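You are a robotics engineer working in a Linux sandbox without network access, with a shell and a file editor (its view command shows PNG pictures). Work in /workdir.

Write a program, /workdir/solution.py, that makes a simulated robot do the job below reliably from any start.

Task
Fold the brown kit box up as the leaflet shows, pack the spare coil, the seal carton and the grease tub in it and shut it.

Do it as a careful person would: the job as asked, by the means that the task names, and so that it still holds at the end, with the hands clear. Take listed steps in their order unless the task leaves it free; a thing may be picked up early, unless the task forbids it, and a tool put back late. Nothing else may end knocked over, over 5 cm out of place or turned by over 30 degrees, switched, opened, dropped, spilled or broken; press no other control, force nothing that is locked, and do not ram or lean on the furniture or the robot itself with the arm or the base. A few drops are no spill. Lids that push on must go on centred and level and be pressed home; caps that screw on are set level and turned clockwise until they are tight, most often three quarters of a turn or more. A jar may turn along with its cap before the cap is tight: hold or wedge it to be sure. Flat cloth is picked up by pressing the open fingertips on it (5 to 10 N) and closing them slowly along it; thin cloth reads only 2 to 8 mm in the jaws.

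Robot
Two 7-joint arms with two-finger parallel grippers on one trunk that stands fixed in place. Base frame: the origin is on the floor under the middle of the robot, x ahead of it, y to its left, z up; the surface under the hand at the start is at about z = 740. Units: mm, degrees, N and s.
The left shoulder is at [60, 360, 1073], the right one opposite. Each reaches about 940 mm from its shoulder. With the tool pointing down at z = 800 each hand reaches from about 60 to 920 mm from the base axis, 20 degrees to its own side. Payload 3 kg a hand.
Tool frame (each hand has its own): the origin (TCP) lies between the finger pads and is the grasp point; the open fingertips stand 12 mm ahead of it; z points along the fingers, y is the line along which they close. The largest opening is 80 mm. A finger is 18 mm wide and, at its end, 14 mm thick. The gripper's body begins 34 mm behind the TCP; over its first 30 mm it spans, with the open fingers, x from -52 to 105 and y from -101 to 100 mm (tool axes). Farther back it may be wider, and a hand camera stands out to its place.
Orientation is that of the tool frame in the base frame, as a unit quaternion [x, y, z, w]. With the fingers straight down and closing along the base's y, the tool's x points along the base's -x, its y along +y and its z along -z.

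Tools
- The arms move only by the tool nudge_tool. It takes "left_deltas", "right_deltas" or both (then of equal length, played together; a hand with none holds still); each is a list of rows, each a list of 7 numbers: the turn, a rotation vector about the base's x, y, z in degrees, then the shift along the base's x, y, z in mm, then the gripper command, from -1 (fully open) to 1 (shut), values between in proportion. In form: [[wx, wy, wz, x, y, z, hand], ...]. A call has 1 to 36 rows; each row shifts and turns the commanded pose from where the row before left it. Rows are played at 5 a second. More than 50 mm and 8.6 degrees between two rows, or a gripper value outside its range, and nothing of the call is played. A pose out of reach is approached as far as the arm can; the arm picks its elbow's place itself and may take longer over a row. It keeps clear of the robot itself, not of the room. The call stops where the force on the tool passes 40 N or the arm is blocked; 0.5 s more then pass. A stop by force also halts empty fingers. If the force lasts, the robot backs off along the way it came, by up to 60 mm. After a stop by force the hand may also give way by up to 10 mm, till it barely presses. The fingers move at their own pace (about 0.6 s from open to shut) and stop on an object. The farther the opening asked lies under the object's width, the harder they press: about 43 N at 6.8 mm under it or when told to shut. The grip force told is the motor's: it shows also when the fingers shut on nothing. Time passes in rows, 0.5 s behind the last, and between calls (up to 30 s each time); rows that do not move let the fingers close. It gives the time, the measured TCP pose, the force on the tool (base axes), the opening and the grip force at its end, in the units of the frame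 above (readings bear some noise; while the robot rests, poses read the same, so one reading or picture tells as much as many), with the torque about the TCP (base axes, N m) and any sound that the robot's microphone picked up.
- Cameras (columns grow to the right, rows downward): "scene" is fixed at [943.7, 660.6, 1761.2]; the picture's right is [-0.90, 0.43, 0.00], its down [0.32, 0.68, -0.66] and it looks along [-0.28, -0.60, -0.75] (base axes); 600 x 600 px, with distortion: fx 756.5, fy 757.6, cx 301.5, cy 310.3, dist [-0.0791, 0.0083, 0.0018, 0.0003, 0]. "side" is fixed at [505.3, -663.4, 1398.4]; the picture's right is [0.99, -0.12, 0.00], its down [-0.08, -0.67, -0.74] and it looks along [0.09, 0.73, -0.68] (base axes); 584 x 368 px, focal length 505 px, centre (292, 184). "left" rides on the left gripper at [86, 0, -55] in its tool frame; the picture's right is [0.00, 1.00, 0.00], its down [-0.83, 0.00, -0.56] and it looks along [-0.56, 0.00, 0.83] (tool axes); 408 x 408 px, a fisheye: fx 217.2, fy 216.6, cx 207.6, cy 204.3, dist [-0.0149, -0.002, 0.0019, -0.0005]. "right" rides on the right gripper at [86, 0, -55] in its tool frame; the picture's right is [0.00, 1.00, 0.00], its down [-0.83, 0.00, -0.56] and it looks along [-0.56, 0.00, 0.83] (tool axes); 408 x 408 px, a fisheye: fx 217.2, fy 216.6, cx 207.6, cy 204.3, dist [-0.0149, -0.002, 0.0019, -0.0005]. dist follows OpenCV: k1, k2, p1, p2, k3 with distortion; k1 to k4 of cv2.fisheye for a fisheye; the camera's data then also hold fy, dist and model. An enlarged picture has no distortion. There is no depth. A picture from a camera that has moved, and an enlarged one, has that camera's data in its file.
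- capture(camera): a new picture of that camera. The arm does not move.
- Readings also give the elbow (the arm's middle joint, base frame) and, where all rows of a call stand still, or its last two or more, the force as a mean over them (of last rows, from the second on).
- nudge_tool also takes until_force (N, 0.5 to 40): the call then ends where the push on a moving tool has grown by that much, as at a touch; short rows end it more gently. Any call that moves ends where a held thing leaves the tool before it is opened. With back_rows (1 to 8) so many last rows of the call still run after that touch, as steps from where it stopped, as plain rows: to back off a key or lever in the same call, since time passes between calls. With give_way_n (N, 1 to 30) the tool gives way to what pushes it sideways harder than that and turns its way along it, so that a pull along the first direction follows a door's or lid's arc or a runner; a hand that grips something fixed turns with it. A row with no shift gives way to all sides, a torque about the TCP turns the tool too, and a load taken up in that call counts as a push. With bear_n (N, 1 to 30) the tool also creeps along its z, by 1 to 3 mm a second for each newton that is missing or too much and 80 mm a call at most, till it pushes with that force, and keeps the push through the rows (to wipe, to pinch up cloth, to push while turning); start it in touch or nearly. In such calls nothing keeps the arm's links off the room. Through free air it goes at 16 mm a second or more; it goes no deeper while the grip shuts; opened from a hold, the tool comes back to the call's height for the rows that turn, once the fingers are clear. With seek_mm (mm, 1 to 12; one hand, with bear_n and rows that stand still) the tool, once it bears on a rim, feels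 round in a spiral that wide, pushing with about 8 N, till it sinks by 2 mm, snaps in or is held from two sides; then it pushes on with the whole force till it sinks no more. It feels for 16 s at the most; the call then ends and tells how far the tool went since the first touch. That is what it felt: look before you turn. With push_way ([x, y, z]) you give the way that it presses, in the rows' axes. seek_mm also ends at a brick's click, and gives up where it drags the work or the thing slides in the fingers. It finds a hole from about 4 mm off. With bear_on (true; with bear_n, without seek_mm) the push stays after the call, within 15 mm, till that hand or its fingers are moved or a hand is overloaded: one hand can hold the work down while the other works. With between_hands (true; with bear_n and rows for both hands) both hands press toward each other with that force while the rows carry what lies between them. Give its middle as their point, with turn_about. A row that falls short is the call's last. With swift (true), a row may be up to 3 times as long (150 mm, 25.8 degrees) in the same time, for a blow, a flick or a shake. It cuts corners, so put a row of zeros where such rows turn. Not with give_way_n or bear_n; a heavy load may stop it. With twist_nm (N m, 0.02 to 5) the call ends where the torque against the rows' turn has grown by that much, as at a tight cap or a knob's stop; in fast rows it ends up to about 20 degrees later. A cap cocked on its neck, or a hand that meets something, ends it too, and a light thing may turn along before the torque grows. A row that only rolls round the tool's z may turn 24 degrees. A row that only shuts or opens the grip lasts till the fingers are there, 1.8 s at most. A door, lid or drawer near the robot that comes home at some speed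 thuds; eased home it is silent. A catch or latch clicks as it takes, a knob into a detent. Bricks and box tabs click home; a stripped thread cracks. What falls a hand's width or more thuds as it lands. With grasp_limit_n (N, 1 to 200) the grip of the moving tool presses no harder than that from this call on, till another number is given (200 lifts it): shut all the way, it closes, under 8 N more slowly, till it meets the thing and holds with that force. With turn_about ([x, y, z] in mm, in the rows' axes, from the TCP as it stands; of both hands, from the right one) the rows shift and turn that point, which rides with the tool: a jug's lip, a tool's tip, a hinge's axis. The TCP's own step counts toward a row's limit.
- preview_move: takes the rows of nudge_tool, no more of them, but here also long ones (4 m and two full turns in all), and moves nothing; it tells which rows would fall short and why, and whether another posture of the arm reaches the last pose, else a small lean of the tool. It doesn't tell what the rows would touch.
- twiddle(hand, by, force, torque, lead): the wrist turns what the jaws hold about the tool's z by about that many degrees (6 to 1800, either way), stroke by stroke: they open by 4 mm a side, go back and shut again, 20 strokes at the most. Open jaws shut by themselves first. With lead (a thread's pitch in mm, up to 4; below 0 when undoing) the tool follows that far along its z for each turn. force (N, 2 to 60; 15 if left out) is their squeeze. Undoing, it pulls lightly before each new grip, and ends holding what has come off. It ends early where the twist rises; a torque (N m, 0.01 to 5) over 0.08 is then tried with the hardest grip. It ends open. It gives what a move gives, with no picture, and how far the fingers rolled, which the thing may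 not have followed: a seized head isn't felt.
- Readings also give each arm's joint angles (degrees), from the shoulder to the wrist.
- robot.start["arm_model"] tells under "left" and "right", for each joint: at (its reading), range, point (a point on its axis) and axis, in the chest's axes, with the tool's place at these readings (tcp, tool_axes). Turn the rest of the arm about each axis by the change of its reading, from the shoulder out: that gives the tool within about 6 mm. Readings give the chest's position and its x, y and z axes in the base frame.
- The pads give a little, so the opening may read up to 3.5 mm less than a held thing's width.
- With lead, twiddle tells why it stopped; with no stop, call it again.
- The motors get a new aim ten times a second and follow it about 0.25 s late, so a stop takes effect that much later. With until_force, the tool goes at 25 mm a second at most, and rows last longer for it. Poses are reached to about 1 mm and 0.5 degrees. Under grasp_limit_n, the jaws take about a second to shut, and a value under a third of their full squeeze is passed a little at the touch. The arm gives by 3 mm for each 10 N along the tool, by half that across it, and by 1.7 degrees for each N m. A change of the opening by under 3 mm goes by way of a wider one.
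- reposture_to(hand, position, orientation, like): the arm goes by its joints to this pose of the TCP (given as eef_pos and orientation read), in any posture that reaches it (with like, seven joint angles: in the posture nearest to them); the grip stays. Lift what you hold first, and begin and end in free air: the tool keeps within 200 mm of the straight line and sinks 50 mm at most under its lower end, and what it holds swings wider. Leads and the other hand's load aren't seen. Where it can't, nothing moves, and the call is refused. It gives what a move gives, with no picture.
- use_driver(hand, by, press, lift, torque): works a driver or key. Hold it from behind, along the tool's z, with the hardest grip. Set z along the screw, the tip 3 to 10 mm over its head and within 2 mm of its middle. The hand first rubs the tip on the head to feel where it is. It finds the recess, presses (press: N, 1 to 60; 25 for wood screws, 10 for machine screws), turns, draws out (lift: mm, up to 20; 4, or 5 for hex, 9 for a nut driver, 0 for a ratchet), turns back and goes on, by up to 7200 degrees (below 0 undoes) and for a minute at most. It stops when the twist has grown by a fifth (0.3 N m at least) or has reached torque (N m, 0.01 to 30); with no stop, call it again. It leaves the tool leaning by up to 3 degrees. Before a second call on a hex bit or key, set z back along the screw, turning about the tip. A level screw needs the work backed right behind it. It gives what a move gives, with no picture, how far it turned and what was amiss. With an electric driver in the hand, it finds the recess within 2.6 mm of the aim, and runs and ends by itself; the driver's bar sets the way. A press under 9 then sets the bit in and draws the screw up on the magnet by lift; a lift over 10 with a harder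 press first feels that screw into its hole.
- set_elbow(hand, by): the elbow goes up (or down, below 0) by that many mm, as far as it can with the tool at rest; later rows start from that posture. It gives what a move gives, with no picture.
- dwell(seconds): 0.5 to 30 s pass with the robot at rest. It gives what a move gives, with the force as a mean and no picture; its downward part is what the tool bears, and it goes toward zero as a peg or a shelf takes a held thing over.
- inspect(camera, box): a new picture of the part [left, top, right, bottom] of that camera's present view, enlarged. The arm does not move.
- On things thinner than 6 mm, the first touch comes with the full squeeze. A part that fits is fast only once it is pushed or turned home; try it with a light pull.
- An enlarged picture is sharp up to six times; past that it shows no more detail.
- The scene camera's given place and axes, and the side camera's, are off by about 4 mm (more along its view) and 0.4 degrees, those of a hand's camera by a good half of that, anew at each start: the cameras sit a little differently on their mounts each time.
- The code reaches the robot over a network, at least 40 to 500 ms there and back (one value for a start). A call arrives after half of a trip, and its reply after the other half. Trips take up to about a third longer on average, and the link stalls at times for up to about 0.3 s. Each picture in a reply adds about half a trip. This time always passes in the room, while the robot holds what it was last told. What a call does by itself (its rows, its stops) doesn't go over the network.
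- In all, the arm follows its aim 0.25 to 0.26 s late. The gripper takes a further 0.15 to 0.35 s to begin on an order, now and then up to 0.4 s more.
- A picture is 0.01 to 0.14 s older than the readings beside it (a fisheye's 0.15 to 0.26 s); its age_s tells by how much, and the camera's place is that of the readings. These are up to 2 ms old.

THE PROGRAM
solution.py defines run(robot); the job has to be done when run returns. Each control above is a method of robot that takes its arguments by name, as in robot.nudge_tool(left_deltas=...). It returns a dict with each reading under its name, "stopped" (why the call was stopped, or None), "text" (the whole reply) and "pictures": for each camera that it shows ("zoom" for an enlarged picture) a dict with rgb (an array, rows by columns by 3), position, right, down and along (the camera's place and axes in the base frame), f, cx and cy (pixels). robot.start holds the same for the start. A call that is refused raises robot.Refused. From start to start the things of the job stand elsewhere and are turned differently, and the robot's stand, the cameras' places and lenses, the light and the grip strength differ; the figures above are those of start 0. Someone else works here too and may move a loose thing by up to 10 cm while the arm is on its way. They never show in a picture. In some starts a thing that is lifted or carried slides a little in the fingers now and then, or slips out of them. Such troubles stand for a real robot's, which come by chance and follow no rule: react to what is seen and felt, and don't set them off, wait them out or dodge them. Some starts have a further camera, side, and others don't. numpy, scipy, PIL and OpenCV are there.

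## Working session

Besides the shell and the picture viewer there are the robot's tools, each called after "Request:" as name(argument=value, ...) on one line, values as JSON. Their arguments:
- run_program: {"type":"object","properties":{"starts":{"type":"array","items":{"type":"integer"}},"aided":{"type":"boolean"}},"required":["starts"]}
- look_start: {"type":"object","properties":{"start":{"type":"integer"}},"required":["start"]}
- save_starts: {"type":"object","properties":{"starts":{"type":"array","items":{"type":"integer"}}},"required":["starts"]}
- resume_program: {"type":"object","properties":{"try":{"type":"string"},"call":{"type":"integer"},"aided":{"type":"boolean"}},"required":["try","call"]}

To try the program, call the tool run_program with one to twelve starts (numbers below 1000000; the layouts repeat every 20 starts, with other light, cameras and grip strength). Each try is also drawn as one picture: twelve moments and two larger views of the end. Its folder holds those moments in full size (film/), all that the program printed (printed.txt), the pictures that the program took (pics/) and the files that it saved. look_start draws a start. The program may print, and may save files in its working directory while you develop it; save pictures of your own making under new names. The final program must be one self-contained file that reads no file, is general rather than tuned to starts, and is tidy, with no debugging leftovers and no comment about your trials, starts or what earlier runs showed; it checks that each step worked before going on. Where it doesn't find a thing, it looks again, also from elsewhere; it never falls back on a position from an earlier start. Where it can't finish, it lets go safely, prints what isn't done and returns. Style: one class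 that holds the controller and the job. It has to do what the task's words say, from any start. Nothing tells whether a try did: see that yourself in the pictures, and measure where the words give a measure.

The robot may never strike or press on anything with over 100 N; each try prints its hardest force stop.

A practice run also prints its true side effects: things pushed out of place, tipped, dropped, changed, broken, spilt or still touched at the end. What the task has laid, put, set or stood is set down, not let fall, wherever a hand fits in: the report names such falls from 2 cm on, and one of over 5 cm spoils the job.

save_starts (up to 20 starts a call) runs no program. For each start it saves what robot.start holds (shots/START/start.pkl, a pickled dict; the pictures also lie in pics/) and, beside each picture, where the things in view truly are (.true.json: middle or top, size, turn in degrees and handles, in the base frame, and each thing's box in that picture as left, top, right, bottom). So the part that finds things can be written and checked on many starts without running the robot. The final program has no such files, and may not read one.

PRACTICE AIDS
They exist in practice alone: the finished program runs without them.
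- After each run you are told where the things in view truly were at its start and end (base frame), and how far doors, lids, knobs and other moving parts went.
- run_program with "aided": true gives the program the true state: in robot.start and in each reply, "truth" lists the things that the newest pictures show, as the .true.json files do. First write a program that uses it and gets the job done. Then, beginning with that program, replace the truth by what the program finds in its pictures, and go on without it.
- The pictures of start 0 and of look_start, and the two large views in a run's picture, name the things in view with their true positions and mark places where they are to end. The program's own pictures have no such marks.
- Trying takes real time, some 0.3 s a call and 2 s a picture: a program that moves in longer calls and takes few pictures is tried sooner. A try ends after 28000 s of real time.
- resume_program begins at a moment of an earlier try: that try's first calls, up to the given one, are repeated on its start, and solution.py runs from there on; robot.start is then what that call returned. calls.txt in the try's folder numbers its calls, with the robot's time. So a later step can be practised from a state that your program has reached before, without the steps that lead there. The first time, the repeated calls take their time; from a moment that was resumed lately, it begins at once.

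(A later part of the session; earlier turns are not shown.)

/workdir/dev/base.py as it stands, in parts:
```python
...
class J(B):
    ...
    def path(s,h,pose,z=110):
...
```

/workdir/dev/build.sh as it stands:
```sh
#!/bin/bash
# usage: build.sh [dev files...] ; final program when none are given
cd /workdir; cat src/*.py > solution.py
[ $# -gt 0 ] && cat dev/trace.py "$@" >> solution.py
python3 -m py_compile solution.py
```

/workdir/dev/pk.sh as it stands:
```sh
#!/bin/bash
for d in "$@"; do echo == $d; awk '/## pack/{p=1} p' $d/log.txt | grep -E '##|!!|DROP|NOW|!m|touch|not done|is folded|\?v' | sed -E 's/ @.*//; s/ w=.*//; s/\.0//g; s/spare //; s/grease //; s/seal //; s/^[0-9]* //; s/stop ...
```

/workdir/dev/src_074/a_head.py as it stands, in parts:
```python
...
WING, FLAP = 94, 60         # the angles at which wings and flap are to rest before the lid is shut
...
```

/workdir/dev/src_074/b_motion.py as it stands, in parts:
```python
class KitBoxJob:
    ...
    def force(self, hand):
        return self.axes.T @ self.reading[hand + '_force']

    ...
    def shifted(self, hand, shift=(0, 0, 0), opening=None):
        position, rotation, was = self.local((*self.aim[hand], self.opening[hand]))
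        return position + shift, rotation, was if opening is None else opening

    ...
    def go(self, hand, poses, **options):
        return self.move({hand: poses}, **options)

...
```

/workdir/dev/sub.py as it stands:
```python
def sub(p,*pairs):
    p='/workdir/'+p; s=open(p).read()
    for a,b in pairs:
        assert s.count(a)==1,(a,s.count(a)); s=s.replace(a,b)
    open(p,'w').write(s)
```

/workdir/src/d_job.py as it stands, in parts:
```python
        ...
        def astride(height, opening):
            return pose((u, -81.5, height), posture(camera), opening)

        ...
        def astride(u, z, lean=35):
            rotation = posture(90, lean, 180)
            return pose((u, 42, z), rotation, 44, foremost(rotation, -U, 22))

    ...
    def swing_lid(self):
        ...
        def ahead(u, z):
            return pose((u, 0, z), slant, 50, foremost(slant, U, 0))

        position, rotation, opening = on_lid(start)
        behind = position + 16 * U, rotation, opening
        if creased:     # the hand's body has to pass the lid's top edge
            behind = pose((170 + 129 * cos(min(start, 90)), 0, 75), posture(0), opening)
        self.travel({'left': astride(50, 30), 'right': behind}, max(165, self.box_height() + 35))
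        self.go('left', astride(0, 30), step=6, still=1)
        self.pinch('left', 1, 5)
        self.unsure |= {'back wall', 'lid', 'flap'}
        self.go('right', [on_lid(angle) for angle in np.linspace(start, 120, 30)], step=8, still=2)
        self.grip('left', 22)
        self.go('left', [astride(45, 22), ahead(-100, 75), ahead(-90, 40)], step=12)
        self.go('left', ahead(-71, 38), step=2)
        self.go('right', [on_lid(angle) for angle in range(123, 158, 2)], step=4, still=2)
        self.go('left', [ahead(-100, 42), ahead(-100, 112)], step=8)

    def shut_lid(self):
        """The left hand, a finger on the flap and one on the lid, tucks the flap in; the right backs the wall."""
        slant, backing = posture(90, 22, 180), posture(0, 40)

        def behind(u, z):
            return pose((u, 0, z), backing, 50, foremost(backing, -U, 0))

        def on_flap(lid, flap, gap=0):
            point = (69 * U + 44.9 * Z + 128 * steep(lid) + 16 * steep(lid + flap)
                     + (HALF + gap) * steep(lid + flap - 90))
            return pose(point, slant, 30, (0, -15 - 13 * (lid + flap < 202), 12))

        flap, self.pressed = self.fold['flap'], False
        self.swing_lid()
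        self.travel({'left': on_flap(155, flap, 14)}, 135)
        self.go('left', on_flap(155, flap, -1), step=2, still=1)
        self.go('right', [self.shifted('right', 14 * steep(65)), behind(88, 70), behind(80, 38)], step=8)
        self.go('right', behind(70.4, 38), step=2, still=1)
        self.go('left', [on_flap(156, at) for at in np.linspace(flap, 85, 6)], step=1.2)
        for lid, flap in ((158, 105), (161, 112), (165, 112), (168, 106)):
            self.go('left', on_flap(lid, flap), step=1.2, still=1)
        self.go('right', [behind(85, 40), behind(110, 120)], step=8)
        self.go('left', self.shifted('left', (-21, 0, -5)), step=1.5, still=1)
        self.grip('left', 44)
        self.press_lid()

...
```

```bash
cd /workdir; python3 - <<'E'
import sys; sys.path.insert(0,'dev')
from sub import sub
sub('src/d_job.py',
("""        self.go('left', astride(0, 30), step=6, still=1)
""","""        if not self.go('left', astride(0, 30), step=4, until_force=6):      # a finger meets what is packed
            self.go('left', self.shifted('left', (2 + .3 * self.force('left')[2]) * Z), still=1)
"""),
("flap, self.pressed = self.fold['flap'], False","flap, self.pressed = min(self.fold['flap'], FLAP + 10), False"))
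E
awk 'length>120' src/*.py; W=200 N=16 dev/pk.sh runs/076_start1048 runs/076_start1079; cat src/c_vision.py
```

```text
== runs/076_start1048
## pack coil;DROP coil [32. 70. 72.];!! injected; NOW coil ([29, 59, 21], 42, 90) [33. 41.] 1
## set coil right;!! touch 39.3 0;!! gap coil [-18. 180. 36. 50. 14.];!! touch 39.3 0.1;!! gap coil [ -4. 180. 36. 50. 14.];!! a finger lands on coil; NOW coil ([28, 45, 21], 32, 90) [33. 30.] 2
## set coil right AGAIN;!! touch 39.2 0.1;!! gap coil [ -4. 180. 36. 50. 14.];!! touch 39.2 0;!! touch 21.1 27.9; NOW coil ([-69, 136, 18], -69, 90) [-69. 138.] 2
## set coil right AGAIN;!! touch 36.3 0; NOW coil ([-69, 135, 18], -85, 90) [-69. 139.] 0
## pack coil AGAIN;!! coil has slipped out; NOW coil ([-34, 198, 18], -81, 90) [-37. 201.] 1
## set coil right AGAIN;!m touch_down:408 (left hand): F at 40 N [-33. 200. 37.]; NOW coil ([-34, 199, 18], -41, 90) [-36. 202.] 1
## set coil right AGAIN;!m touch_down:408 (left hand): F at 40 N [-33. 200. 36.]; NOW coil ([-33, 199, 18], -41, 90) [-36. 201.] 1
## set coil right AGAIN;!! touch 36.2 0; NOW coil ([-33, 198, 18], -41, 90) [-36. 201.] 0
## pack coil AGAIN;touch 10.5 28; NOW coil ([33, 36, 21], 8, 90) [28. 25.] 0
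## pack carton;touch 11.6 58.9; NOW carton ([-23, 1, 16], -90, 0) [-24. 0.] 0
## pack tub;DROP tub [ 32. -49. 72.];!! injected; NOW tub ([32, -49, 16], -153, 0) [ 33. -47.] 1
## set tub right;!! touch 30.2 0;!! touch 30.3 0; NOW tub ([31, -36, 16], -153, 0) [ 31. -33.] 1
## set tub right AGAIN;!! touch 30 0; NOW tub ([31, -37, 16], -153, 0) [ 32. -34.] 0
## shut lid;The box is folded, packed and shut.;

== runs/076_start1079
## pack coil;DROP coil [32. 78. 72.];!! injected; NOW coil ([25, 65, 21], 45, 90) [30. 43.] 1
## set coil right;!! touch 44.6 0.2;!! gap coil [-20. 90. 44. 72. 20.];!! touch 39.1 0;!! gap coil [-19. 180. 36. 50. 20.];!! there is no room for fingers beside the coil; NOW coil ([27, 57, 21], 43, 
## set coil right AGAIN;!! touch 39.3 0.1;!! gap coil [-18. 180. 36. 50. 14.];!! touch 39.3 0.2;!! gap coil [-16. 180. 36. 50. 14.];!! there is no room for fingers beside the coil; NOW coil ([27, 54, 
## set coil right AGAIN;!! touch 39.2 0;!! gap coil [-14. 180. 36. 50. 14.];!! touch 39.2 0;!! gap coil [ -1. 180. 36. 50. 14.];!! a finger lands on coil; NOW coil ([29, 40, 21], 28, 90) [33. 27.] 2
## set coil right AGAIN;!! touch 39.3 0.2;!! gap coil [ -1. 180. 36. 50. 14.];!! touch 39.2 0.3;touch 20.2 27.9; NOW coil ([-70, 139, 18], -53, 90) [-71. 143.] 2
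## set coil right AGAIN;!! touch 36.3 0.3; NOW coil ([-70, 139, 18], -86, 90) [-71. 142.] 0
## pack coil AGAIN;touch 11.5 27.9; NOW coil ([39, 36, 21], 8, 90) [33. 27.] 0
## pack carton;!! carton has slipped out; NOW carton ([-25, 161, 13], -90, 0) [-24. 163.] 1
## set carton right;!! touch 26.3 0.1; NOW carton ([-25, 162, 13], -90, 0) [-25. 163.] 0
## pack carton AGAIN;touch 11.3 58.7; NOW carton ([-21, -0, 16], -90, 0) [-23. -1.] 0
## pack tub;touch 12.6 42.8; NOW tub ([31, -32, 16], 170, 0) [ 31. -28.] 0
## shut lid;The box is folded, packed and shut.;

    # ---------------------------------------------------------------- seeing

    def picture(self, hand):
        return self.prepared(hand, self.robot.capture(camera=hand)['pictures'][hand])

    def prepared(self, hand, picture):
        """Adds maps of how the colour differs from the table's; they are NaN where the open hand is in the way."""
        red, green, blue = np.log(picture['rgb'] + np.float32(4)).transpose(2, 0, 1)
        down, across = np.indices(red.shape)
        down, across = (down - picture['cy']) / picture['f'], abs(across - picture['cx']) / picture['f']
        hidden = (down > .6) | (down > .235) & (across > .31) | (np.hypot(down, across) > 1.03)
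        cut = cv2.morphologyEx(green, cv2.MORPH_BLACKHAT, np.ones((5, 5), np.uint8))
        view = dict(picture, hand=hand, warmth=red - blue, tint=green - (red + blue) / 2, light=green, cut=cut)
        for layer in ('warmth', 'tint', 'cut'):
            view[layer] = np.where(hidden, np.float32('nan'), view[layer])
        if hand not in self.table_colour:
            self.table_colour[hand] = self.commonest_colour(view)
        for layer, table in self.table_colour[hand].items():
            view[layer] -= table
        view['card'] = np.clip((view['warmth'] + SHADE_WARMTH * view['light'].clip(-1.5, 0)) / CARD_WARMTH, 0, 1)
        view['brown'] = np.exp(red) * (1 - np.exp(-view['warmth']))
        return view

    def commonest_colour(self, view):
        """The table's colour, known as the cooler of two common ones that differ as table and card do."""
        seen = {layer: self.seen_on(view, layer, GRID[85:175, 85:195], 0) for layer in ('warmth', 'tint', 'light')}
        levels = np.arange(-.4, .8, .005)
        table, card = (np.array([(abs(seen['warmth'] - at - more) < .025).sum() for at in levels])
                       for more in (0, CARD_WARMTH))
        on_table = abs(seen['warmth'] - levels[(table * card).argmax()]) < .05
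        return {layer: np.median(values[on_table]) for layer, values in seen.items()}

    def seen_on(self, view, layer, spots, height):
        """What a picture shows at these spots of a level plane."""
        points = np.dstack([spots, np.full(spots.shape[:2], TABLE_Z + height)])
        return sample(view[layer], project(view, points, self.mount[view['hand']]))

    def shape(self):
        return np.r_[self.origin[:2], self.yaw, [self.fold[panel] for panel in PANELS]]

    def find_edges(self, view, shape, mount, reach):
        """Pairs the rim points on the box's outline with the nearest edges between card and no card."""
        spot, along, out, face = project(view, folded(shape), mount).transpose(1, 0, 2)
        normal = (along - spot)[:, ::-1] * (1, -1)
        normal *= (np.sign(np.sum(normal * (out - spot), axis=1)) / np.linalg.norm(normal, axis=1))[:, None]
        steps = np.arange(-reach - 1.5, reach + 2, .5)
        thickness = abs(np.sum(normal * (face - spot), axis=1))
        across = spot[:, None] + (thickness[:, None] + steps)[..., None] * normal[:, None]
        covered = sample(silhouette(view['card'].shape, spot).astype(np.float32), across)
        card, brown = sample(view['card'], across), sample(view['brown'], across)
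        rim = np.flatnonzero((covered[:, (steps > 1) & (steps < 5)] == 0).all(axis=1) & np.isfinite(card).all(axis=1))
        drop = (card[rim, :-6] - card[rim, 6:]).clip(0)
        best = (drop - .3 * (steps[3:-3] / reach) ** 2).argmax(axis=1)
        window = abs(np.arange(drop.shape[1]) - best[:, None]) < 6
        near = (brown[rim, 1:-5] - brown[rim, 5:-1]).clip(0) ** 2 * window + 1e-9
        miss = near @ steps[3:-3] / near.sum(axis=1)
        found = drop[np.arange(len(rim)), best] > .35
        return rim, normal[rim], miss, found

    def refine(self, views, shape, spread, mount_spread=np.zeros(6)):
        """Fits the shape and the cameras' mounts to the edges, each within about its spread.
        Tells also what share of the outline was found where the fit has it."""
        first = np.r_[shape, self.mount['left'], self.mount['right']]
        state, spread = first.copy(), np.r_[spread, mount_spread, mount_spread]
        free = np.flatnonzero(spread)

        def mounts(state):
            return dict(zip(HANDS, state[-12:].reshape(2, 6)))

        def offsets(state):
            points = folded(state[:-12])[:, 0]
            return np.concatenate([np.sum(project(view, points[rim], mounts(state)[view['hand']]) * normal, axis=1)
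                                   for view, (rim, normal, _, _) in zip(views, edges)])

        for reach in (12, 9, 6, 4, 3, 3):
            edges = [self.find_edges(view, state[:-12], mounts(state)[view['hand']], reach) for view in views]
            miss, found = (np.concatenate([edge[k] for edge in edges]) for k in (2, 3))
            now = offsets(state)
            slopes = np.array([(offsets(state + .1 * unit) - now) / .1 for unit in np.eye(len(state))[free]]).T
            change = np.zeros(len(free))
            for _ in range(4):
                weights = found / (1 + ((miss - slopes @ change) / (reach / 3)) ** 2) ** 2
                change = np.linalg.solve(slopes.T * weights @ slopes + np.diag(spread[free] ** -2.),
                                         slopes.T * weights @ miss + (first - state)[free] / spread[free] ** 2)
            state[free] += change
        return np.sum(found & (abs(miss) < 1.5)) / max(len(miss), 100), state[:-12], mounts(state)

    def likeness(self, views, shape, ear):
        """How well a shape covers the card, and how well an ear's edges lie on cut edges."""
        total, points = 0, folded(shape)[:, 0]
        for view in views:
            pixels = project(view, points, self.mount[view['hand']])
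            total += np.nansum(view['card'][silhouette(view['card'].shape, pixels) > 0] - .5)
            if ear:
                free = pixels[PARTS[ear]][abs(RIMS[ear][:, 0, 0]) > 67]
                total += 12 * np.nansum(np.sqrt(sample(view['cut'], free[None]).clip(0, .5)))
        return total

    def vary(self, views, shape, k, values, ear=None):
        """The shape with the best of these values for its k-th number."""
        shapes, expected = np.tile(shape, (len(values), 1)), self.shape()[k]
        shapes[:, k] = values
        return max(shapes, key=lambda other: self.likeness(views, other, ear) - .2 * abs(other[k] - expected))

    def swing(self, views, shape, panels):
        """Tries each of these panels at all its angles."""
        for k, panel in enumerate(PANELS, 3):
            if panel in panels and 'ear' in panel:
                shape = self.vary(views, shape, k, range(-60, 94, 3), panel)
            elif panel in panels:
                shape = self.vary(views, shape, k, range(0, 100, 3))
        return shape

    def search(self, views):
        """The place and yaw, anywhere on the table, at which the flat blank covers the most card."""
        card = np.nansum([self.seen_on(view, 'card', GRID, 0) - .5 for view in views], axis=0)
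        flat, best = np.zeros(len(PANELS)), []
        for yaw in range(0, 360, 3):
            blank = silhouette((141, 141), folded(np.r_[0, 0, yaw, flat])[:, 0, 1::-1] / 4 + 70)
            cover = cv2.filter2D(card, -1, np.float32(blank), borderType=cv2.BORDER_CONSTANT)
            best.append((cover.max(), *GRID.reshape(-1, 2)[cover.argmax()], yaw))
        return np.r_[max(best)[1:], flat]

    def fits(self, views):
        """Fits of the box: first as it should be, then as it may be after a shove or a mishap."""
        def spread(panels):
            return np.r_[30, 30, 10, [8 if panel in panels else 3 if self.fold[panel] > 5 else .5 for panel in PANELS]]

        if self.is_flat() and not self.unsure:
            yield self.refine(views, self.search(views), spread(()))
            return
        shape = self.refine(views, self.shape(), spread(self.unsure))[1]
        shape = self.swing(views, np.r_[shape[:3], self.shape()[3:]], self.unsure)
        yield self.refine(views, shape, spread(self.unsure))
        for panels in (self.unsure, self.unsure | set(HINGED if self.is_locked() else ())):
            for shape in (shape, self.shape()):
                for _ in range(3):
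                    for k, stride in enumerate((5, 5, 2)):
                        shape = self.vary(views, shape, k, shape[k] + stride * np.arange(-20, 21))
                    shape = self.swing(views, shape, panels)
                yield self.refine(views, shape, spread(panels))

    def fit_box(self, views):
        """Finds the box and its folds in these pictures; tells whether that worked."""
        best, best_shape = 0, None
        for share, shape, _ in self.fits(views):
            if share > best + .03:
                best, best_shape = share, shape
            if best > .9:
                break
        if best < .6:
            return False
        self.set_frame(best_shape[:2], best_shape[2])
        self.fold, self.unsure = dict(zip(PANELS, best_shape[3:])), set()
        return True

    def find_limits(self, views):
        """The job's part of the table, which reaches from its near and right edges to the yellow line."""
        def rise(profile):
            return np.convolve(np.pad(profile, 4, 'edge'), np.repeat((1, -1), 4), 'same')[4:-4]

        xs, ys = GRID[:, 0, 0], GRID[0, :, 1]
        warmth, tint = np.array([[self.seen_on(view, layer, GRID, 0) for view in views]
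                                 for layer in ('warmth', 'tint')])
        yellow = is_yellow(warmth, tint).any(axis=0) & (ys > 0)
        line = np.convolve(yellow.sum(axis=0), np.ones(3), 'same').argmax()
        along = xs[cv2.erode(np.uint8(yellow[:, line]), np.ones(5)).ravel() > 0]
        if len(along) < 40:
            return False
        table = np.nan_to_num(warmth.clip(-.08, 0) + 2 * tint.clip(-.03, 0), nan=-.14)
        ahead = np.median(table.max(axis=0)[:, abs(ys - ys[line] + 280) < 280], axis=1)
        near = xs[np.argmax(rise(ahead) * (abs(xs - along[0] + 25) < 30))] - 2
        across = np.percentile(table[1::2].max(axis=0)[abs(xs - near - 170) < 150], 70, axis=0)
        right = ys[np.argmax(rise(across) * (ys < ys[line] - 400))] - 2
        self.limits = {'near': near, 'right': right, 'left': ys[line] - 6}
        return True

    def find_thing(self, view, thing, turned_over=False):
        """The middle of a thing in a picture and the direction of its length, or None."""
        near, right, left = (self.limits[edge] for edge in ('near', 'right', 'left'))
        height, has_colour = UPTURNED_TUB if turned_over else COLOURS[thing]
        if thing in self.fallen:
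            height = .7 * self.fallen[thing]
        spots = np.mgrid[near - 30:near + 520:1.5, right - 30:left + 40:1.5].transpose(1, 2, 0)
        warmth, tint = (self.seen_on(view, layer, spots, height) for layer in ('warmth', 'tint'))
        _, camera_y, camera_z = view['position'] - TABLE_Z * Z
        on_line = abs(camera_y + (spots[..., 1] - camera_y) / (1 - height / camera_z) - left - 6) < 9
        mask = np.uint8(has_colour(warmth, tint) & ~(on_line & (thing == COIL)))
        for operation, size in ((cv2.MORPH_OPEN, 3), (cv2.MORPH_CLOSE, 17), (cv2.MORPH_OPEN, 9)):
            mask = cv2.morphologyEx(mask, operation, disc(size))
        count, labels = cv2.connectedComponents(mask)
        unseen, found = cv2.dilate(np.uint8(np.isnan(warmth)), disc(5)), []
        for blob in (labels == label for label in range(1, count)):
            middle, sides, yaw = cv2.minAreaRect(np.float32(spots[blob]))
            if (min(sides) < SIZE[thing][1] / 2 or max(sides) > SIZE[thing][0] + 35 or unseen[blob].any()
                    or middle[0] < near or not right < middle[1] < left + 15):
                continue
            ways = np.array([level(yaw + 90 * k)[:2] for k in range(4)])
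            if thing == COIL and thing not in self.fallen:      # its grey plug stands out on one side
                plug = spots[(warmth < -.06) & (np.linalg.norm(spots - middle, axis=2) < 31)]
                long = np.argmax(ways @ np.sum(plug - middle, axis=0))
            else:
                long = np.argmax(np.std(spots[blob] @ ways.T, axis=0))
            distance = np.linalg.norm(middle - self.things[thing]) if thing in self.things else -blob.sum()
            found.append((distance, *middle, yaw + 90 * long))
        if not found or turned_over and min(found)[0] > 150:
            return None
        return np.array(min(found)[1:3]), min(found)[3]

    def find_things(self, views):
        """Notes where the things are, each as the nearest camera sees it, unless the lid hides them."""
        if self.lid_angle() > 110:
            return
        for thing in SIZE:
            seen = [(np.linalg.norm(found[0] - view['position'][:2]), *found[0])
                    for view in views if (found := self.find_thing(view, thing))]
            if seen:
                self.things[thing] = np.array(min(seen)[1:])

    def expect(self, panel, angle=None):
        """Notes where a panel should have come to rest, for the next look to check."""
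        self.fold[panel] = self.fold[panel] if angle is None else angle
        self.unsure.add(panel)

    def views_from(self, goals, height):
        self.travel(goals, height, still=2)
        return [self.picture(hand) for hand in goals]

    def survey(self):
        """Looks over the whole table, from one place after another, till all of the job is found."""
        views = []
        for x, y in ((480, 200), (620, 180), (400, 270)):
            views += self.views_from({hand: self.local(pose((x, y * SIDE[hand], TABLE_Z + 290),
                                                            posture(90 * SIDE[hand]), 80)) for hand in HANDS}, 290)
            if (self.limits or self.find_limits(views)) and self.fit_box(views):
                self.find_things(views)
                if len(self.things) == len(SIZE):
                    return
        raise RuntimeError('the box, or a thing that goes into it, is not to be found')

    def look(self, *hands):
        """Finds the box and its folds again; with one hand's camera while the other hand holds it down."""
        before = self.origin
        x, y, _ = self.origin + 40 * self.axes[:, 0]
        views = self.views_from({hand: self.local(pose((min(x, 620), y + 170 * SIDE[hand], TABLE_Z + 200),
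                                                       posture(90 * SIDE[hand], 10, 90 * SIDE[hand]), 80))
                                 for hand in hands or HANDS}, 170)
        found = self.fit_box(views)
        if hands:
            if not found or np.linalg.norm(self.origin - before) > 12:
                raise InterruptedError('the box is not where it was')
        elif found:
            self.find_things(views)
        else:
            self.survey()

    def calibrate(self):
        """Learns from the flat blank how the hands' cameras sit on their mounts."""
        views = []
        for u, camera in ((-10, 180), (130, 20)):
            views += self.views_from({hand: pose((u, 170 * SIDE[hand], 200), posture(camera * SIDE[hand]), 80)
                                      for hand in HANDS}, 170)
        share, _, mounts = self.refine(views, self.shape(), np.r_[30, 30, 10, np.zeros(len(PANELS))],
                                       np.repeat((2.5, .3), 3))
        if share > .6:
            self.mount = mounts

    def sight(self, hand, thing, goal):
        """A thing's middle and yaw as the hand sees them from this pose, or None."""
        view, = self.views_from({hand: goal}, goal[0][2])
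        found = self.find_thing(view, thing) or thing == TUB and self.find_thing(view, thing, True)
        if found:
            self.things[thing] = found[0]
        return found

    def locate(self, hand, thing):
        """Looks down on a thing, from elsewhere if it does not show, till it is seen from close by."""
        back = 86 if thing in self.fallen else 20       # from right above, the sides of a tall thing do not show
        for camera, height in ((180, 130), (90 * SIDE[hand], 200), (180, 140), (135 * SIDE[hand], 250), (180, 130)):
            spot = self.things[thing]
            found = self.sight(hand, thing, self.local(pose(np.r_[spot, TABLE_Z + height] - back * level(camera),
                                                            posture(camera), 80)))
            if found and np.linalg.norm(found[0] - spot) < 35:
                return found
        del self.things[thing]
        self.survey()
        raise InterruptedError('the ' + thing + ' is not where it was')
```

```bash
cd /workdir; dev/build.sh; python3 dev/smoke.py | tail -2; python3 -m pyflakes solution.py 2>&1 | head; cp solution.py dev/final_077.py; cp -r src dev/src_077; tail -5 solution.py; wc solution.py
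```

```text
Counter({'ok': 243, 'there is no room for the fingers beside the ': 43, 'the  has moved': 14})
python3.13: No module named pyflakes
                print('The tabs of its front wall were not both heard to click home.')


def run(robot):
    KitBoxJob(robot).run()
 1455  8825 74403 solution.py
```

Request:
run_program(starts=[520,521,522,523,524,525,526,527,528,529,530,531])

```text
start 520: the program ran to its end; ended at 1323 s after 644 calls; force stops 0; side effects: none; picture: runs/077_start520/film.png
truly, at the start (base frame, mm): brown kit box middle [551.0, -33.0, 741.0], turned -102.0 degrees; spare coil middle [527.0, 180.0, 754.0], turned 120.0 degrees; brown kit box inside top [553.0, -34.0, 743.0], turned -102.0 degrees; seal carton middle [693.0, 196.0, 753.0], turned 73.0 degrees; grease tub middle [635.0, -268.0, 754.0], turned 151.0 degrees; sprue bush middle [628.0, 407.0, 761.0], turned -90.0 degrees; lifting eye middle [688.0, 407.0, 773.0], turned -90.0 degrees; brown kit box right side middle [530.0, -135.0, 741.0], turned to 0.0 degrees (shut 90.0, open 0.0); brown kit box right front ear middle [439.0, -116.0, 741.0], turned to -0.0 degrees (shut 90.0, open 0.0); locating ring middle [538.0, 402.0, 745.0], turned 90.0 degrees; guide pillar middle [628.0, 467.0, 761.0], turned -90.0 degrees; return spring middle [688.0, 467.0, 769.0], turned -90.0 degrees; brown kit box right back ear middle [619.0, -152.0, 741.0], turned to 0.0 degrees (shut 90.0, open 0.0); pin holder middle [658.0, 467.0, 754.0], turned -90.0 degrees; core insert middle [538.0, 465.0, 751.0], turned -90.0 degrees; brown kit box front wall middle [462.0, -15.0, 741.0], turned to -0.0 degrees (shut 90.0, open 0.0)
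truly, at the end (base frame, mm): brown kit box middle [450.0, 0.0, 741.0], turned -91.0 degrees; spare coil middle [491.0, 36.0, 757.0], turned -91.0 degrees; brown kit box inside top [451.0, 0.0, 743.0], turned -91.0 degrees; seal carton middle [426.0, 2.0, 756.0], turned 88.0 degrees; grease tub middle [487.0, -32.0, 756.0], turned 149.0 degrees; brown kit box right lid wing middle [453.0, -76.0, 768.0], turned to 93.2 degrees (shut 90.0, open 0.0); brown kit box right side middle [448.0, -82.0, 763.0], turned to 89.2 degrees (shut 90.0, open 0.0); brown kit box right back ear middle [515.0, -58.0, 763.0], turned to 89.3 degrees (shut 90.0, open 0.0); brown kit box lid middle [457.0, 0.0, 784.0], turned to 93.6 degrees (shut 90.0, open 0.0); brown kit box right front ear middle [383.0, -53.0, 763.0], turned to 89.5 degrees (shut 90.0, open 0.0); brown kit box back wall middle [520.0, -1.0, 763.0], turned to 87.1 degrees (shut 90.0, open 0.0); brown kit box wall top middle [384.0, 1.0, 785.0], turned to 82.8 degrees (shut 90.0, open 0.0); brown kit box lid flap middle [392.0, 1.0, 766.0], turned to 85.9 degrees (shut 90.0, open 0.0); brown kit box inner wall middle [387.0, 1.0, 764.0], turned to 96.2 degrees (shut 90.0, open 0.0); brown kit box front wall middle [380.0, 1.0, 763.0], turned to 89.4 degrees (shut 90.0, open 0.0); locating ring middle [538.0, 402.0, 745.0], turned 90.0 degrees
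truly, parts that move: brown kit box right side turns from 90 (shut) to 0 (open) degrees: 0 at the start, 0 to 155.1 on the way, 89.2 at the end; brown kit box right front ear turns from 90 (shut) to 0 (open) degrees: -0 at the start, -60.5 to 152.1 on the way, 89.5 at the end; brown kit box right back ear turns from 90 (shut) to 0 (open) degrees: 0 at the start, -60.5 to 152.8 on the way, 89.3 at the end; brown kit box front wall turns from 90 (shut) to 0 (open) degrees: -0 at the start, -0.1 to 90.6 on the way, 89.4 at the end; brown kit box left front ear turns from 90 (shut) to 0 (open) degrees: -0 at the start, -60.9 to 146.6 on the way, 89.5 at the end; brown kit box left side turns from 90 (shut) to 0 (open) degrees: 0 at the start, 0 to 155.2 on the way, 89.6 at the end; brown kit box wall top turns from 90 (shut) to 0 (open) degrees: -0 at the start, -0.1 to 97.8 on the way, 82.8 at the end; brown kit box inner wall turns from 90 (shut) to 0 (open) degrees: 0 at the start, -1.3 to 108.3 on the way, 96.2 at the end
The box is folded, packed and shut.

start 521: the program ran to its end; ended at 1464 s after 649 calls; force stops 1, the hardest at 40 N; side effects: none; picture: runs/077_start521/film.png
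truly, at the start (base frame, mm): brown kit box middle [390.0, -89.0, 741.0], turned -114.0 degrees; spare coil middle [427.0, 167.0, 754.0], turned -111.0 degrees; brown kit box inside top [391.0, -90.0, 743.0], turned -114.0 degrees; seal carton middle [531.0, 97.0, 753.0], turned -155.0 degrees; grease tub middle [425.0, -312.0, 754.0], turned 148.0 degrees; lifting eye middle [588.0, 257.0, 773.0], turned -90.0 degrees; brown kit box right lid wing middle [514.0, -248.0, 741.0], turned to 0.0 degrees (shut 90.0, open 0.0); brown kit box lid flap middle [624.0, -195.0, 741.0], turned to 0.0 degrees (shut 90.0, open 0.0); brown kit box lid middle [550.0, -162.0, 741.0], turned to -0.0 degrees (shut 90.0, open 0.0); sprue bush middle [528.0, 257.0, 761.0], turned -90.0 degrees; return spring middle [588.0, 317.0, 769.0], turned -90.0 degrees; brown kit box right back ear middle [429.0, -220.0, 741.0], turned to 0.0 degrees (shut 90.0, open 0.0); brown kit box back wall middle [472.0, -126.0, 741.0], turned to -0.0 degrees (shut 90.0, open 0.0); guide pillar middle [528.0, 317.0, 761.0], turned -90.0 degrees; pin holder middle [558.0, 317.0, 754.0], turned -90.0 degrees; brown kit box left lid wing middle [591.0, -78.0, 741.0], turned to 0.0 degrees (shut 90.0, open 0.0)
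truly, at the end (base frame, mm): brown kit box middle [423.0, -63.0, 741.0], turned -91.0 degrees; spare coil middle [463.0, -26.0, 757.0], turned -92.0 degrees; brown kit box inside top [424.0, -63.0, 743.0], turned -91.0 degrees; seal carton middle [398.0, -63.0, 756.0], turned 89.0 degrees; grease tub middle [458.0, -95.0, 756.0], turned 145.0 degrees; brown kit box left lid wing middle [428.0, 13.0, 767.0], turned to 91.7 degrees (shut 90.0, open 0.0); brown kit box right lid wing middle [427.0, -139.0, 767.0], turned to 94.8 degrees (shut 90.0, open 0.0); brown kit box left side middle [423.0, 19.0, 763.0], turned to 89.8 degrees (shut 90.0, open 0.0); brown kit box right side middle [422.0, -145.0, 763.0], turned to 89.3 degrees (shut 90.0, open 0.0); brown kit box right back ear middle [488.0, -121.0, 763.0], turned to 89.4 degrees (shut 90.0, open 0.0); brown kit box left back ear middle [489.0, -6.0, 763.0], turned to 89.3 degrees (shut 90.0, open 0.0); brown kit box lid middle [430.0, -63.0, 783.0], turned to 93.9 degrees (shut 90.0, open 0.0); sprue bush middle [528.0, 257.0, 761.0], turned -90.0 degrees; brown kit box left front ear middle [357.0, -8.0, 763.0], turned to 89.5 degrees (shut 90.0, open 0.0); brown kit box right front ear middle [356.0, -117.0, 763.0], turned to 89.5 degrees (shut 90.0, open 0.0); locating ring middle [438.0, 252.0, 745.0], turned 90.0 degrees
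truly, parts that move: brown kit box right lid wing turns from 90 (shut) to 0 (open) degrees: 0 at the start, -0.1 to 162.4 on the way, 94.8 at the end; brown kit box lid flap turns from 90 (shut) to 0 (open) degrees: 0 at the start, 0 to 104.5 on the way, 85.6 at the end; brown kit box lid turns from 90 (shut) to 0 (open) degrees: -0 at the start, -0.3 to 93.9 on the way, 93.9 at the end; brown kit box right back ear turns from 90 (shut) to 0 (open) degrees: 0 at the start, -65.9 to 155.3 on the way, 89.4 at the end; brown kit box back wall turns from 90 (shut) to 0 (open) degrees: -0 at the start, -3.3 to 90.6 on the way, 87.2 at the end; brown kit box left lid wing turns from 90 (shut) to 0 (open) degrees: 0 at the start, -0.1 to 161.6 on the way, 91.7 at the end; brown kit box right side turns from 90 (shut) to 0 (open) degrees: 0 at the start, 0 to 156.7 on the way, 89.3 at the end; brown kit box left back ear turns from 90 (shut) to 0 (open) degrees: 0 at the start, -60.2 to 152.4 on the way, 89.3 at the end
The box is folded, packed and shut.

start 522: the program ran to its end; ended at 1523 s after 640 calls; force stops 0; side effects: none; picture: runs/077_start522/film.png
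truly, at the start (base frame, mm): brown kit box middle [473.0, -91.0, 741.0], turned -87.0 degrees; spare coil middle [474.0, 63.0, 754.0], turned 154.0 degrees; brown kit box inside top [475.0, -91.0, 743.0], turned -87.0 degrees; seal carton middle [621.0, 98.0, 753.0], turned 0.0 degrees; grease tub middle [370.0, -325.0, 754.0], turned 88.0 degrees; brown kit box left back ear middle [558.0, 16.0, 741.0], turned to 0.0 degrees (shut 90.0, open 0.0); brown kit box left side middle [468.0, 12.0, 741.0], turned to 0.0 degrees (shut 90.0, open 0.0); brown kit box left lid wing middle [647.0, 11.0, 741.0], turned to 0.0 degrees (shut 90.0, open 0.0); brown kit box right side middle [478.0, -194.0, 741.0], turned to 0.0 degrees (shut 90.0, open 0.0); brown kit box right back ear middle [568.0, -190.0, 741.0], turned to 0.0 degrees (shut 90.0, open 0.0); lifting eye middle [588.0, 307.0, 773.0], turned -90.0 degrees; brown kit box back wall middle [564.0, -87.0, 741.0], turned to -0.0 degrees (shut 90.0, open 0.0); brown kit box right front ear middle [385.0, -199.0, 741.0], turned to -0.0 degrees (shut 90.0, open 0.0); sprue bush middle [528.0, 307.0, 761.0], turned -90.0 degrees; brown kit box left front ear middle [375.0, 7.0, 741.0], turned to -0.0 degrees (shut 90.0, open 0.0); brown kit box lid middle [649.0, -83.0, 741.0], turned to 0.0 degrees (shut 90.0, open 0.0)
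truly, at the end (base frame, mm): brown kit box middle [420.0, -5.0, 741.0], turned -90.0 degrees; spare coil middle [459.0, 31.0, 757.0], turned -90.0 degrees; brown kit box inside top [422.0, -5.0, 743.0], turned -90.0 degrees; grease tub middle [455.0, -36.0, 756.0], turned 88.0 degrees; brown kit box right lid wing middle [425.0, -81.0, 767.0], turned to 94.1 degrees (shut 90.0, open 0.0); brown kit box right side middle [421.0, -87.0, 763.0], turned to 89.3 degrees (shut 90.0, open 0.0); brown kit box right back ear middle [487.0, -62.0, 763.0], turned to 89.3 degrees (shut 90.0, open 0.0); sprue bush middle [528.0, 307.0, 761.0], turned -90.0 degrees; brown kit box lid middle [427.0, -5.0, 783.0], turned to 93.9 degrees (shut 90.0, open 0.0); brown kit box right front ear middle [355.0, -60.0, 763.0], turned to 89.5 degrees (shut 90.0, open 0.0); lifting eye middle [588.0, 307.0, 773.0], turned -90.0 degrees; brown kit box back wall middle [491.0, -5.0, 763.0], turned to 87.1 degrees (shut 90.0, open 0.0); guide pillar middle [528.0, 367.0, 761.0], turned -90.0 degrees; locating ring middle [438.0, 302.0, 745.0], turned 90.0 degrees; brown kit box wall top middle [354.0, -5.0, 785.0], turned to 83.0 degrees (shut 90.0, open 0.0); core insert middle [438.0, 365.0, 751.0], turned -90.0 degrees
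truly, parts that move: brown kit box left back ear turns from 90 (shut) to 0 (open) degrees: 0 at the start, -70.8 to 155.1 on the way, 89.3 at the end; brown kit box left side turns from 90 (shut) to 0 (open) degrees: 0 at the start, 0 to 158.2 on the way, 89.8 at the end; brown kit box left lid wing turns from 90 (shut) to 0 (open) degrees: 0 at the start, 0 to 159.9 on the way, 90.7 at the end; brown kit box right side turns from 90 (shut) to 0 (open) degrees: 0 at the start, 0 to 155.8 on the way, 89.3 at the end; brown kit box right back ear turns from 90 (shut) to 0 (open) degrees: 0 at the start, -63 to 151.4 on the way, 89.3 at the end; brown kit box back wall turns from 90 (shut) to 0 (open) degrees: -0 at the start, -2.6 to 90.6 on the way, 87.1 at the end; brown kit box right front ear turns from 90 (shut) to 0 (open) degrees: -0 at the start, -63 to 147.5 on the way, 89.5 at the end; brown kit box left front ear turns from 90 (shut) to 0 (open) degrees: -0 at the start, -63 to 150.7 on the way, 89.5 at the end
The box is folded, packed and shut.

start 523: the program ran to its end; ended at 1273 s after 621 calls; force stops 0; side effects: none; picture: runs/077_start523/film.png
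truly, at the start (base frame, mm): brown kit box middle [412.0, -26.0, 741.0], turned -23.0 degrees; spare coil middle [663.0, 337.0, 754.0], turned 160.0 degrees; brown kit box inside top [413.0, -24.0, 743.0], turned -23.0 degrees; seal carton middle [359.0, 291.0, 753.0], turned 37.0 degrees; grease tub middle [563.0, -177.0, 754.0], turned 168.0 degrees; brown kit box right front ear middle [471.0, -151.0, 741.0], turned to -0.0 degrees (shut 90.0, open 0.0); sprue bush middle [528.0, 407.0, 761.0], turned -90.0 degrees; locating ring middle [438.0, 402.0, 745.0], turned 90.0 degrees; brown kit box lid flap middle [511.0, 212.0, 741.0], turned to 0.0 degrees (shut 90.0, open 0.0); brown kit box right side middle [507.0, -65.0, 741.0], turned to 0.0 degrees (shut 90.0, open 0.0); lifting eye middle [588.0, 407.0, 773.0], turned -90.0 degrees; brown kit box left lid wing middle [395.0, 175.0, 741.0], turned to 0.0 degrees (shut 90.0, open 0.0); core insert middle [438.0, 465.0, 751.0], turned -90.0 degrees; spacer block middle [343.0, 457.0, 757.0], turned -90.0 degrees; guide pillar middle [528.0, 467.0, 761.0], turned -90.0 degrees; brown kit box front wall middle [377.0, -109.0, 741.0], turned to -0.0 degrees (shut 90.0, open 0.0)
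truly, at the end (base frame, mm): brown kit box middle [424.0, -3.0, 741.0], turned -90.0 degrees; spare coil middle [449.0, 36.0, 757.0], turned -99.0 degrees; brown kit box inside top [426.0, -3.0, 743.0], turned -90.0 degrees; seal carton middle [393.0, -2.0, 756.0], turned 90.0 degrees; grease tub middle [458.0, -35.0, 756.0], turned 79.0 degrees; brown kit box right lid wing middle [429.0, -79.0, 767.0], turned to 94.0 degrees (shut 90.0, open 0.0); brown kit box right side middle [424.0, -85.0, 763.0], turned to 89.3 degrees (shut 90.0, open 0.0); brown kit box right back ear middle [490.0, -60.0, 763.0], turned to 89.4 degrees (shut 90.0, open 0.0); brown kit box lid middle [431.0, -3.0, 783.0], turned to 93.9 degrees (shut 90.0, open 0.0); brown kit box right front ear middle [358.0, -57.0, 763.0], turned to 89.5 degrees (shut 90.0, open 0.0); brown kit box back wall middle [494.0, -3.0, 763.0], turned to 87.1 degrees (shut 90.0, open 0.0); brown kit box wall top middle [358.0, -3.0, 785.0], turned to 83.1 degrees (shut 90.0, open 0.0); sprue bush middle [528.0, 407.0, 761.0], turned -90.0 degrees; brown kit box lid flap middle [367.0, -3.0, 765.0], turned to 85.6 degrees (shut 90.0, open 0.0); brown kit box inner wall middle [362.0, -3.0, 764.0], turned to 95.9 degrees (shut 90.0, open 0.0); brown kit box front wall middle [355.0, -3.0, 763.0], turned to 89.3 degrees (shut 90.0, open 0.0)
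truly, parts that move: brown kit box right front ear turns from 90 (shut) to 0 (open) degrees: -0 at the start, -58.5 to 148.7 on the way, 89.5 at the end; brown kit box lid flap turns from 90 (shut) to 0 (open) degrees: 0 at the start, 0 to 103.4 on the way, 85.6 at the end; brown kit box right side turns from 90 (shut) to 0 (open) degrees: 0 at the start, 0 to 154.5 on the way, 89.3 at the end; brown kit box left lid wing turns from 90 (shut) to 0 (open) degrees: 0 at the start, -0.1 to 161.7 on the way, 92 at the end; brown kit box front wall turns from 90 (shut) to 0 (open) degrees: -0 at the start, -0.1 to 90.6 on the way, 89.3 at the end; brown kit box lid turns from 90 (shut) to 0 (open) degrees: 0 at the start, -0.2 to 93.9 on the way, 93.9 at the end; brown kit box right lid wing turns from 90 (shut) to 0 (open) degrees: 0 at the start, -0.1 to 161.5 on the way, 94 at the end; brown kit box inner wall turns from 90 (shut) to 0 (open) degrees: 0 at the start, -0.4 to 108.3 on the way, 95.9 at the end
The box is folded, packed and shut.

start 524: the program ran to its end; ended at 1384 s after 692 calls; force stops 0; side effects: none; picture: runs/077_start524/film.png
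truly, at the start (base frame, mm): brown kit box middle [573.0, 26.0, 741.0], turned -104.0 degrees; spare coil middle [573.0, 183.0, 754.0], turned 147.0 degrees; brown kit box inside top [575.0, 26.0, 743.0], turned -104.0 degrees; seal carton middle [719.0, 180.0, 753.0], turned -41.0 degrees; grease tub middle [629.0, -245.0, 754.0], turned 106.0 degrees; lifting eye middle [688.0, 357.0, 773.0], turned -90.0 degrees; sprue bush middle [628.0, 357.0, 761.0], turned -90.0 degrees; return spring middle [688.0, 417.0, 769.0], turned -90.0 degrees; guide pillar middle [628.0, 417.0, 761.0], turned -90.0 degrees; locating ring middle [538.0, 352.0, 745.0], turned 90.0 degrees; pin holder middle [658.0, 417.0, 754.0], turned -90.0 degrees; brown kit box left side middle [598.0, 127.0, 741.0], turned to 0.0 degrees (shut 90.0, open 0.0); core insert middle [538.0, 415.0, 751.0], turned -90.0 degrees; brown kit box left back ear middle [685.0, 105.0, 741.0], turned to 0.0 degrees (shut 90.0, open 0.0); brown kit box left front ear middle [508.0, 149.0, 741.0], turned to -0.0 degrees (shut 90.0, open 0.0); return spring middle [688.0, 477.0, 769.0], turned -90.0 degrees
truly, at the end (base frame, mm): brown kit box middle [442.0, 0.0, 741.0], turned -90.0 degrees; spare coil middle [483.0, 37.0, 757.0], turned -91.0 degrees; brown kit box inside top [444.0, 0.0, 743.0], turned -90.0 degrees; seal carton middle [420.0, 2.0, 756.0], turned 89.0 degrees; grease tub middle [478.0, -30.0, 756.0], turned 105.0 degrees; brown kit box right lid wing middle [446.0, -76.0, 767.0], turned to 94.6 degrees (shut 90.0, open 0.0); brown kit box right side middle [441.0, -82.0, 763.0], turned to 89.5 degrees (shut 90.0, open 0.0); brown kit box right back ear middle [507.0, -58.0, 763.0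], turned to 89.3 degrees (shut 90.0, open 0.0); brown kit box lid middle [449.0, 0.0, 783.0], turned to 94.0 degrees (shut 90.0, open 0.0); brown kit box right front ear middle [376.0, -54.0, 763.0], turned to 89.5 degrees (shut 90.0, open 0.0); brown kit box back wall middle [512.0, -1.0, 763.0], turned to 87.1 degrees (shut 90.0, open 0.0); brown kit box wall top middle [376.0, 0.0, 785.0], turned to 84.2 degrees (shut 90.0, open 0.0); locating ring middle [538.0, 352.0, 745.0], turned 90.0 degrees; brown kit box lid flap middle [384.0, 0.0, 765.0], turned to 85.5 degrees (shut 90.0, open 0.0); brown kit box inner wall middle [380.0, 0.0, 764.0], turned to 94.8 degrees (shut 90.0, open 0.0); spacer block middle [443.0, 407.0, 757.0], turned -90.0 degrees
truly, parts that move: brown kit box left side turns from 90 (shut) to 0 (open) degrees: 0 at the start, 0 to 154.2 on the way, 89.5 at the end; brown kit box left back ear turns from 90 (shut) to 0 (open) degrees: 0 at the start, -57.7 to 149.5 on the way, 89.3 at the end; brown kit box left front ear turns from 90 (shut) to 0 (open) degrees: -0 at the start, -57.8 to 150.9 on the way, 89.5 at the end; brown kit box inner wall turns from 90 (shut) to 0 (open) degrees: 0 at the start, -0.1 to 109.4 on the way, 94.8 at the end; brown kit box right side turns from 90 (shut) to 0 (open) degrees: 0 at the start, 0 to 155.8 on the way, 89.5 at the end; brown kit box wall top turns from 90 (shut) to 0 (open) degrees: -0 at the start, -0 to 97.9 on the way, 84.2 at the end; brown kit box front wall turns from 90 (shut) to 0 (open) degrees: -0 at the start, -0.1 to 90.6 on the way, 89.3 at the end; brown kit box right front ear turns from 90 (shut) to 0 (open) degrees: -0 at the start, -62.7 to 148.1 on the way, 89.5 at the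 end
The box is folded, packed and shut.

start 525: the program ran to its end; ended at 1302 s after 615 calls; force stops 0; side effects: none; picture: runs/077_start525/film.png
truly, at the start (base frame, mm): brown kit box middle [458.0, -85.0, 741.0], turned -102.0 degrees; spare coil middle [360.0, 112.0, 754.0], turned 30.0 degrees; brown kit box inside top [459.0, -86.0, 743.0], turned -102.0 degrees; seal carton middle [637.0, 60.0, 753.0], turned 18.0 degrees; grease tub middle [516.0, -310.0, 754.0], turned 111.0 degrees; lifting eye middle [588.0, 257.0, 773.0], turned -90.0 degrees; sprue bush middle [528.0, 257.0, 761.0], turned -90.0 degrees; return spring middle [588.0, 317.0, 769.0], turned -90.0 degrees; brown kit box left back ear middle [567.0, -4.0, 741.0], turned to 0.0 degrees (shut 90.0, open 0.0); guide pillar middle [528.0, 317.0, 761.0], turned -90.0 degrees; pin holder middle [558.0, 317.0, 754.0], turned -90.0 degrees; brown kit box right back ear middle [524.0, -205.0, 741.0], turned to 0.0 degrees (shut 90.0, open 0.0); brown kit box left lid wing middle [652.0, -32.0, 741.0], turned to 0.0 degrees (shut 90.0, open 0.0); brown kit box left side middle [479.0, 16.0, 741.0], turned to 0.0 degrees (shut 90.0, open 0.0); brown kit box right lid wing middle [613.0, -214.0, 741.0], turned to 0.0 degrees (shut 90.0, open 0.0); locating ring middle [438.0, 252.0, 745.0], turned 90.0 degrees
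truly, at the end (base frame, mm): brown kit box middle [429.0, -67.0, 741.0], turned -89.0 degrees; spare coil middle [466.0, -28.0, 757.0], turned -89.0 degrees; brown kit box inside top [430.0, -67.0, 743.0], turned -89.0 degrees; seal carton middle [405.0, -65.0, 756.0], turned -90.0 degrees; grease tub middle [465.0, -95.0, 756.0], turned 111.0 degrees; brown kit box left lid wing middle [433.0, 10.0, 767.0], turned to 91.0 degrees (shut 90.0, open 0.0); brown kit box right lid wing middle [434.0, -142.0, 767.0], turned to 95.3 degrees (shut 90.0, open 0.0); brown kit box left side middle [428.0, 15.0, 763.0], turned to 89.6 degrees (shut 90.0, open 0.0); brown kit box right side middle [429.0, -148.0, 763.0], turned to 89.6 degrees (shut 90.0, open 0.0); brown kit box left back ear middle [494.0, -9.0, 763.0], turned to 89.3 degrees (shut 90.0, open 0.0); brown kit box right back ear middle [495.0, -123.0, 763.0], turned to 89.3 degrees (shut 90.0, open 0.0); brown kit box lid middle [436.0, -67.0, 783.0], turned to 94.4 degrees (shut 90.0, open 0.0); sprue bush middle [528.0, 257.0, 761.0], turned -90.0 degrees; brown kit box right front ear middle [363.0, -122.0, 763.0], turned to 89.5 degrees (shut 90.0, open 0.0); brown kit box left front ear middle [362.0, -13.0, 763.0], turned to 89.5 degrees (shut 90.0, open 0.0); locating ring middle [438.0, 252.0, 745.0], turned 90.0 degrees
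truly, parts that move: brown kit box left back ear turns from 90 (shut) to 0 (open) degrees: 0 at the start, -64.9 to 152.8 on the way, 89.3 at the end; brown kit box right back ear turns from 90 (shut) to 0 (open) degrees: 0 at the start, -63.3 to 153 on the way, 89.3 at the end; brown kit box left lid wing turns from 90 (shut) to 0 (open) degrees: 0 at the start, -0.1 to 160.1 on the way, 91 at the end; brown kit box left side turns from 90 (shut) to 0 (open) degrees: 0 at the start, 0 to 156.4 on the way, 89.6 at the end; brown kit box right lid wing turns from 90 (shut) to 0 (open) degrees: 0 at the start, -0.1 to 163.5 on the way, 95.3 at the end; brown kit box right side turns from 90 (shut) to 0 (open) degrees: 0 at the start, 0 to 155.9 on the way, 89.6 at the end; brown kit box back wall turns from 90 (shut) to 0 (open) degrees: -0 at the start, -3.1 to 90.6 on the way, 87.2 at the end; brown kit box right front ear turns from 90 (shut) to 0 (open) degrees: -0 at the start, -63.1 to 147.3 on the way, 89.5 at the end
The box is folded, packed and shut.

start 526: the program ran to its end; ended at 1208 s after 618 calls; force stops 0; side effects: none; picture: runs/077_start526/film.png
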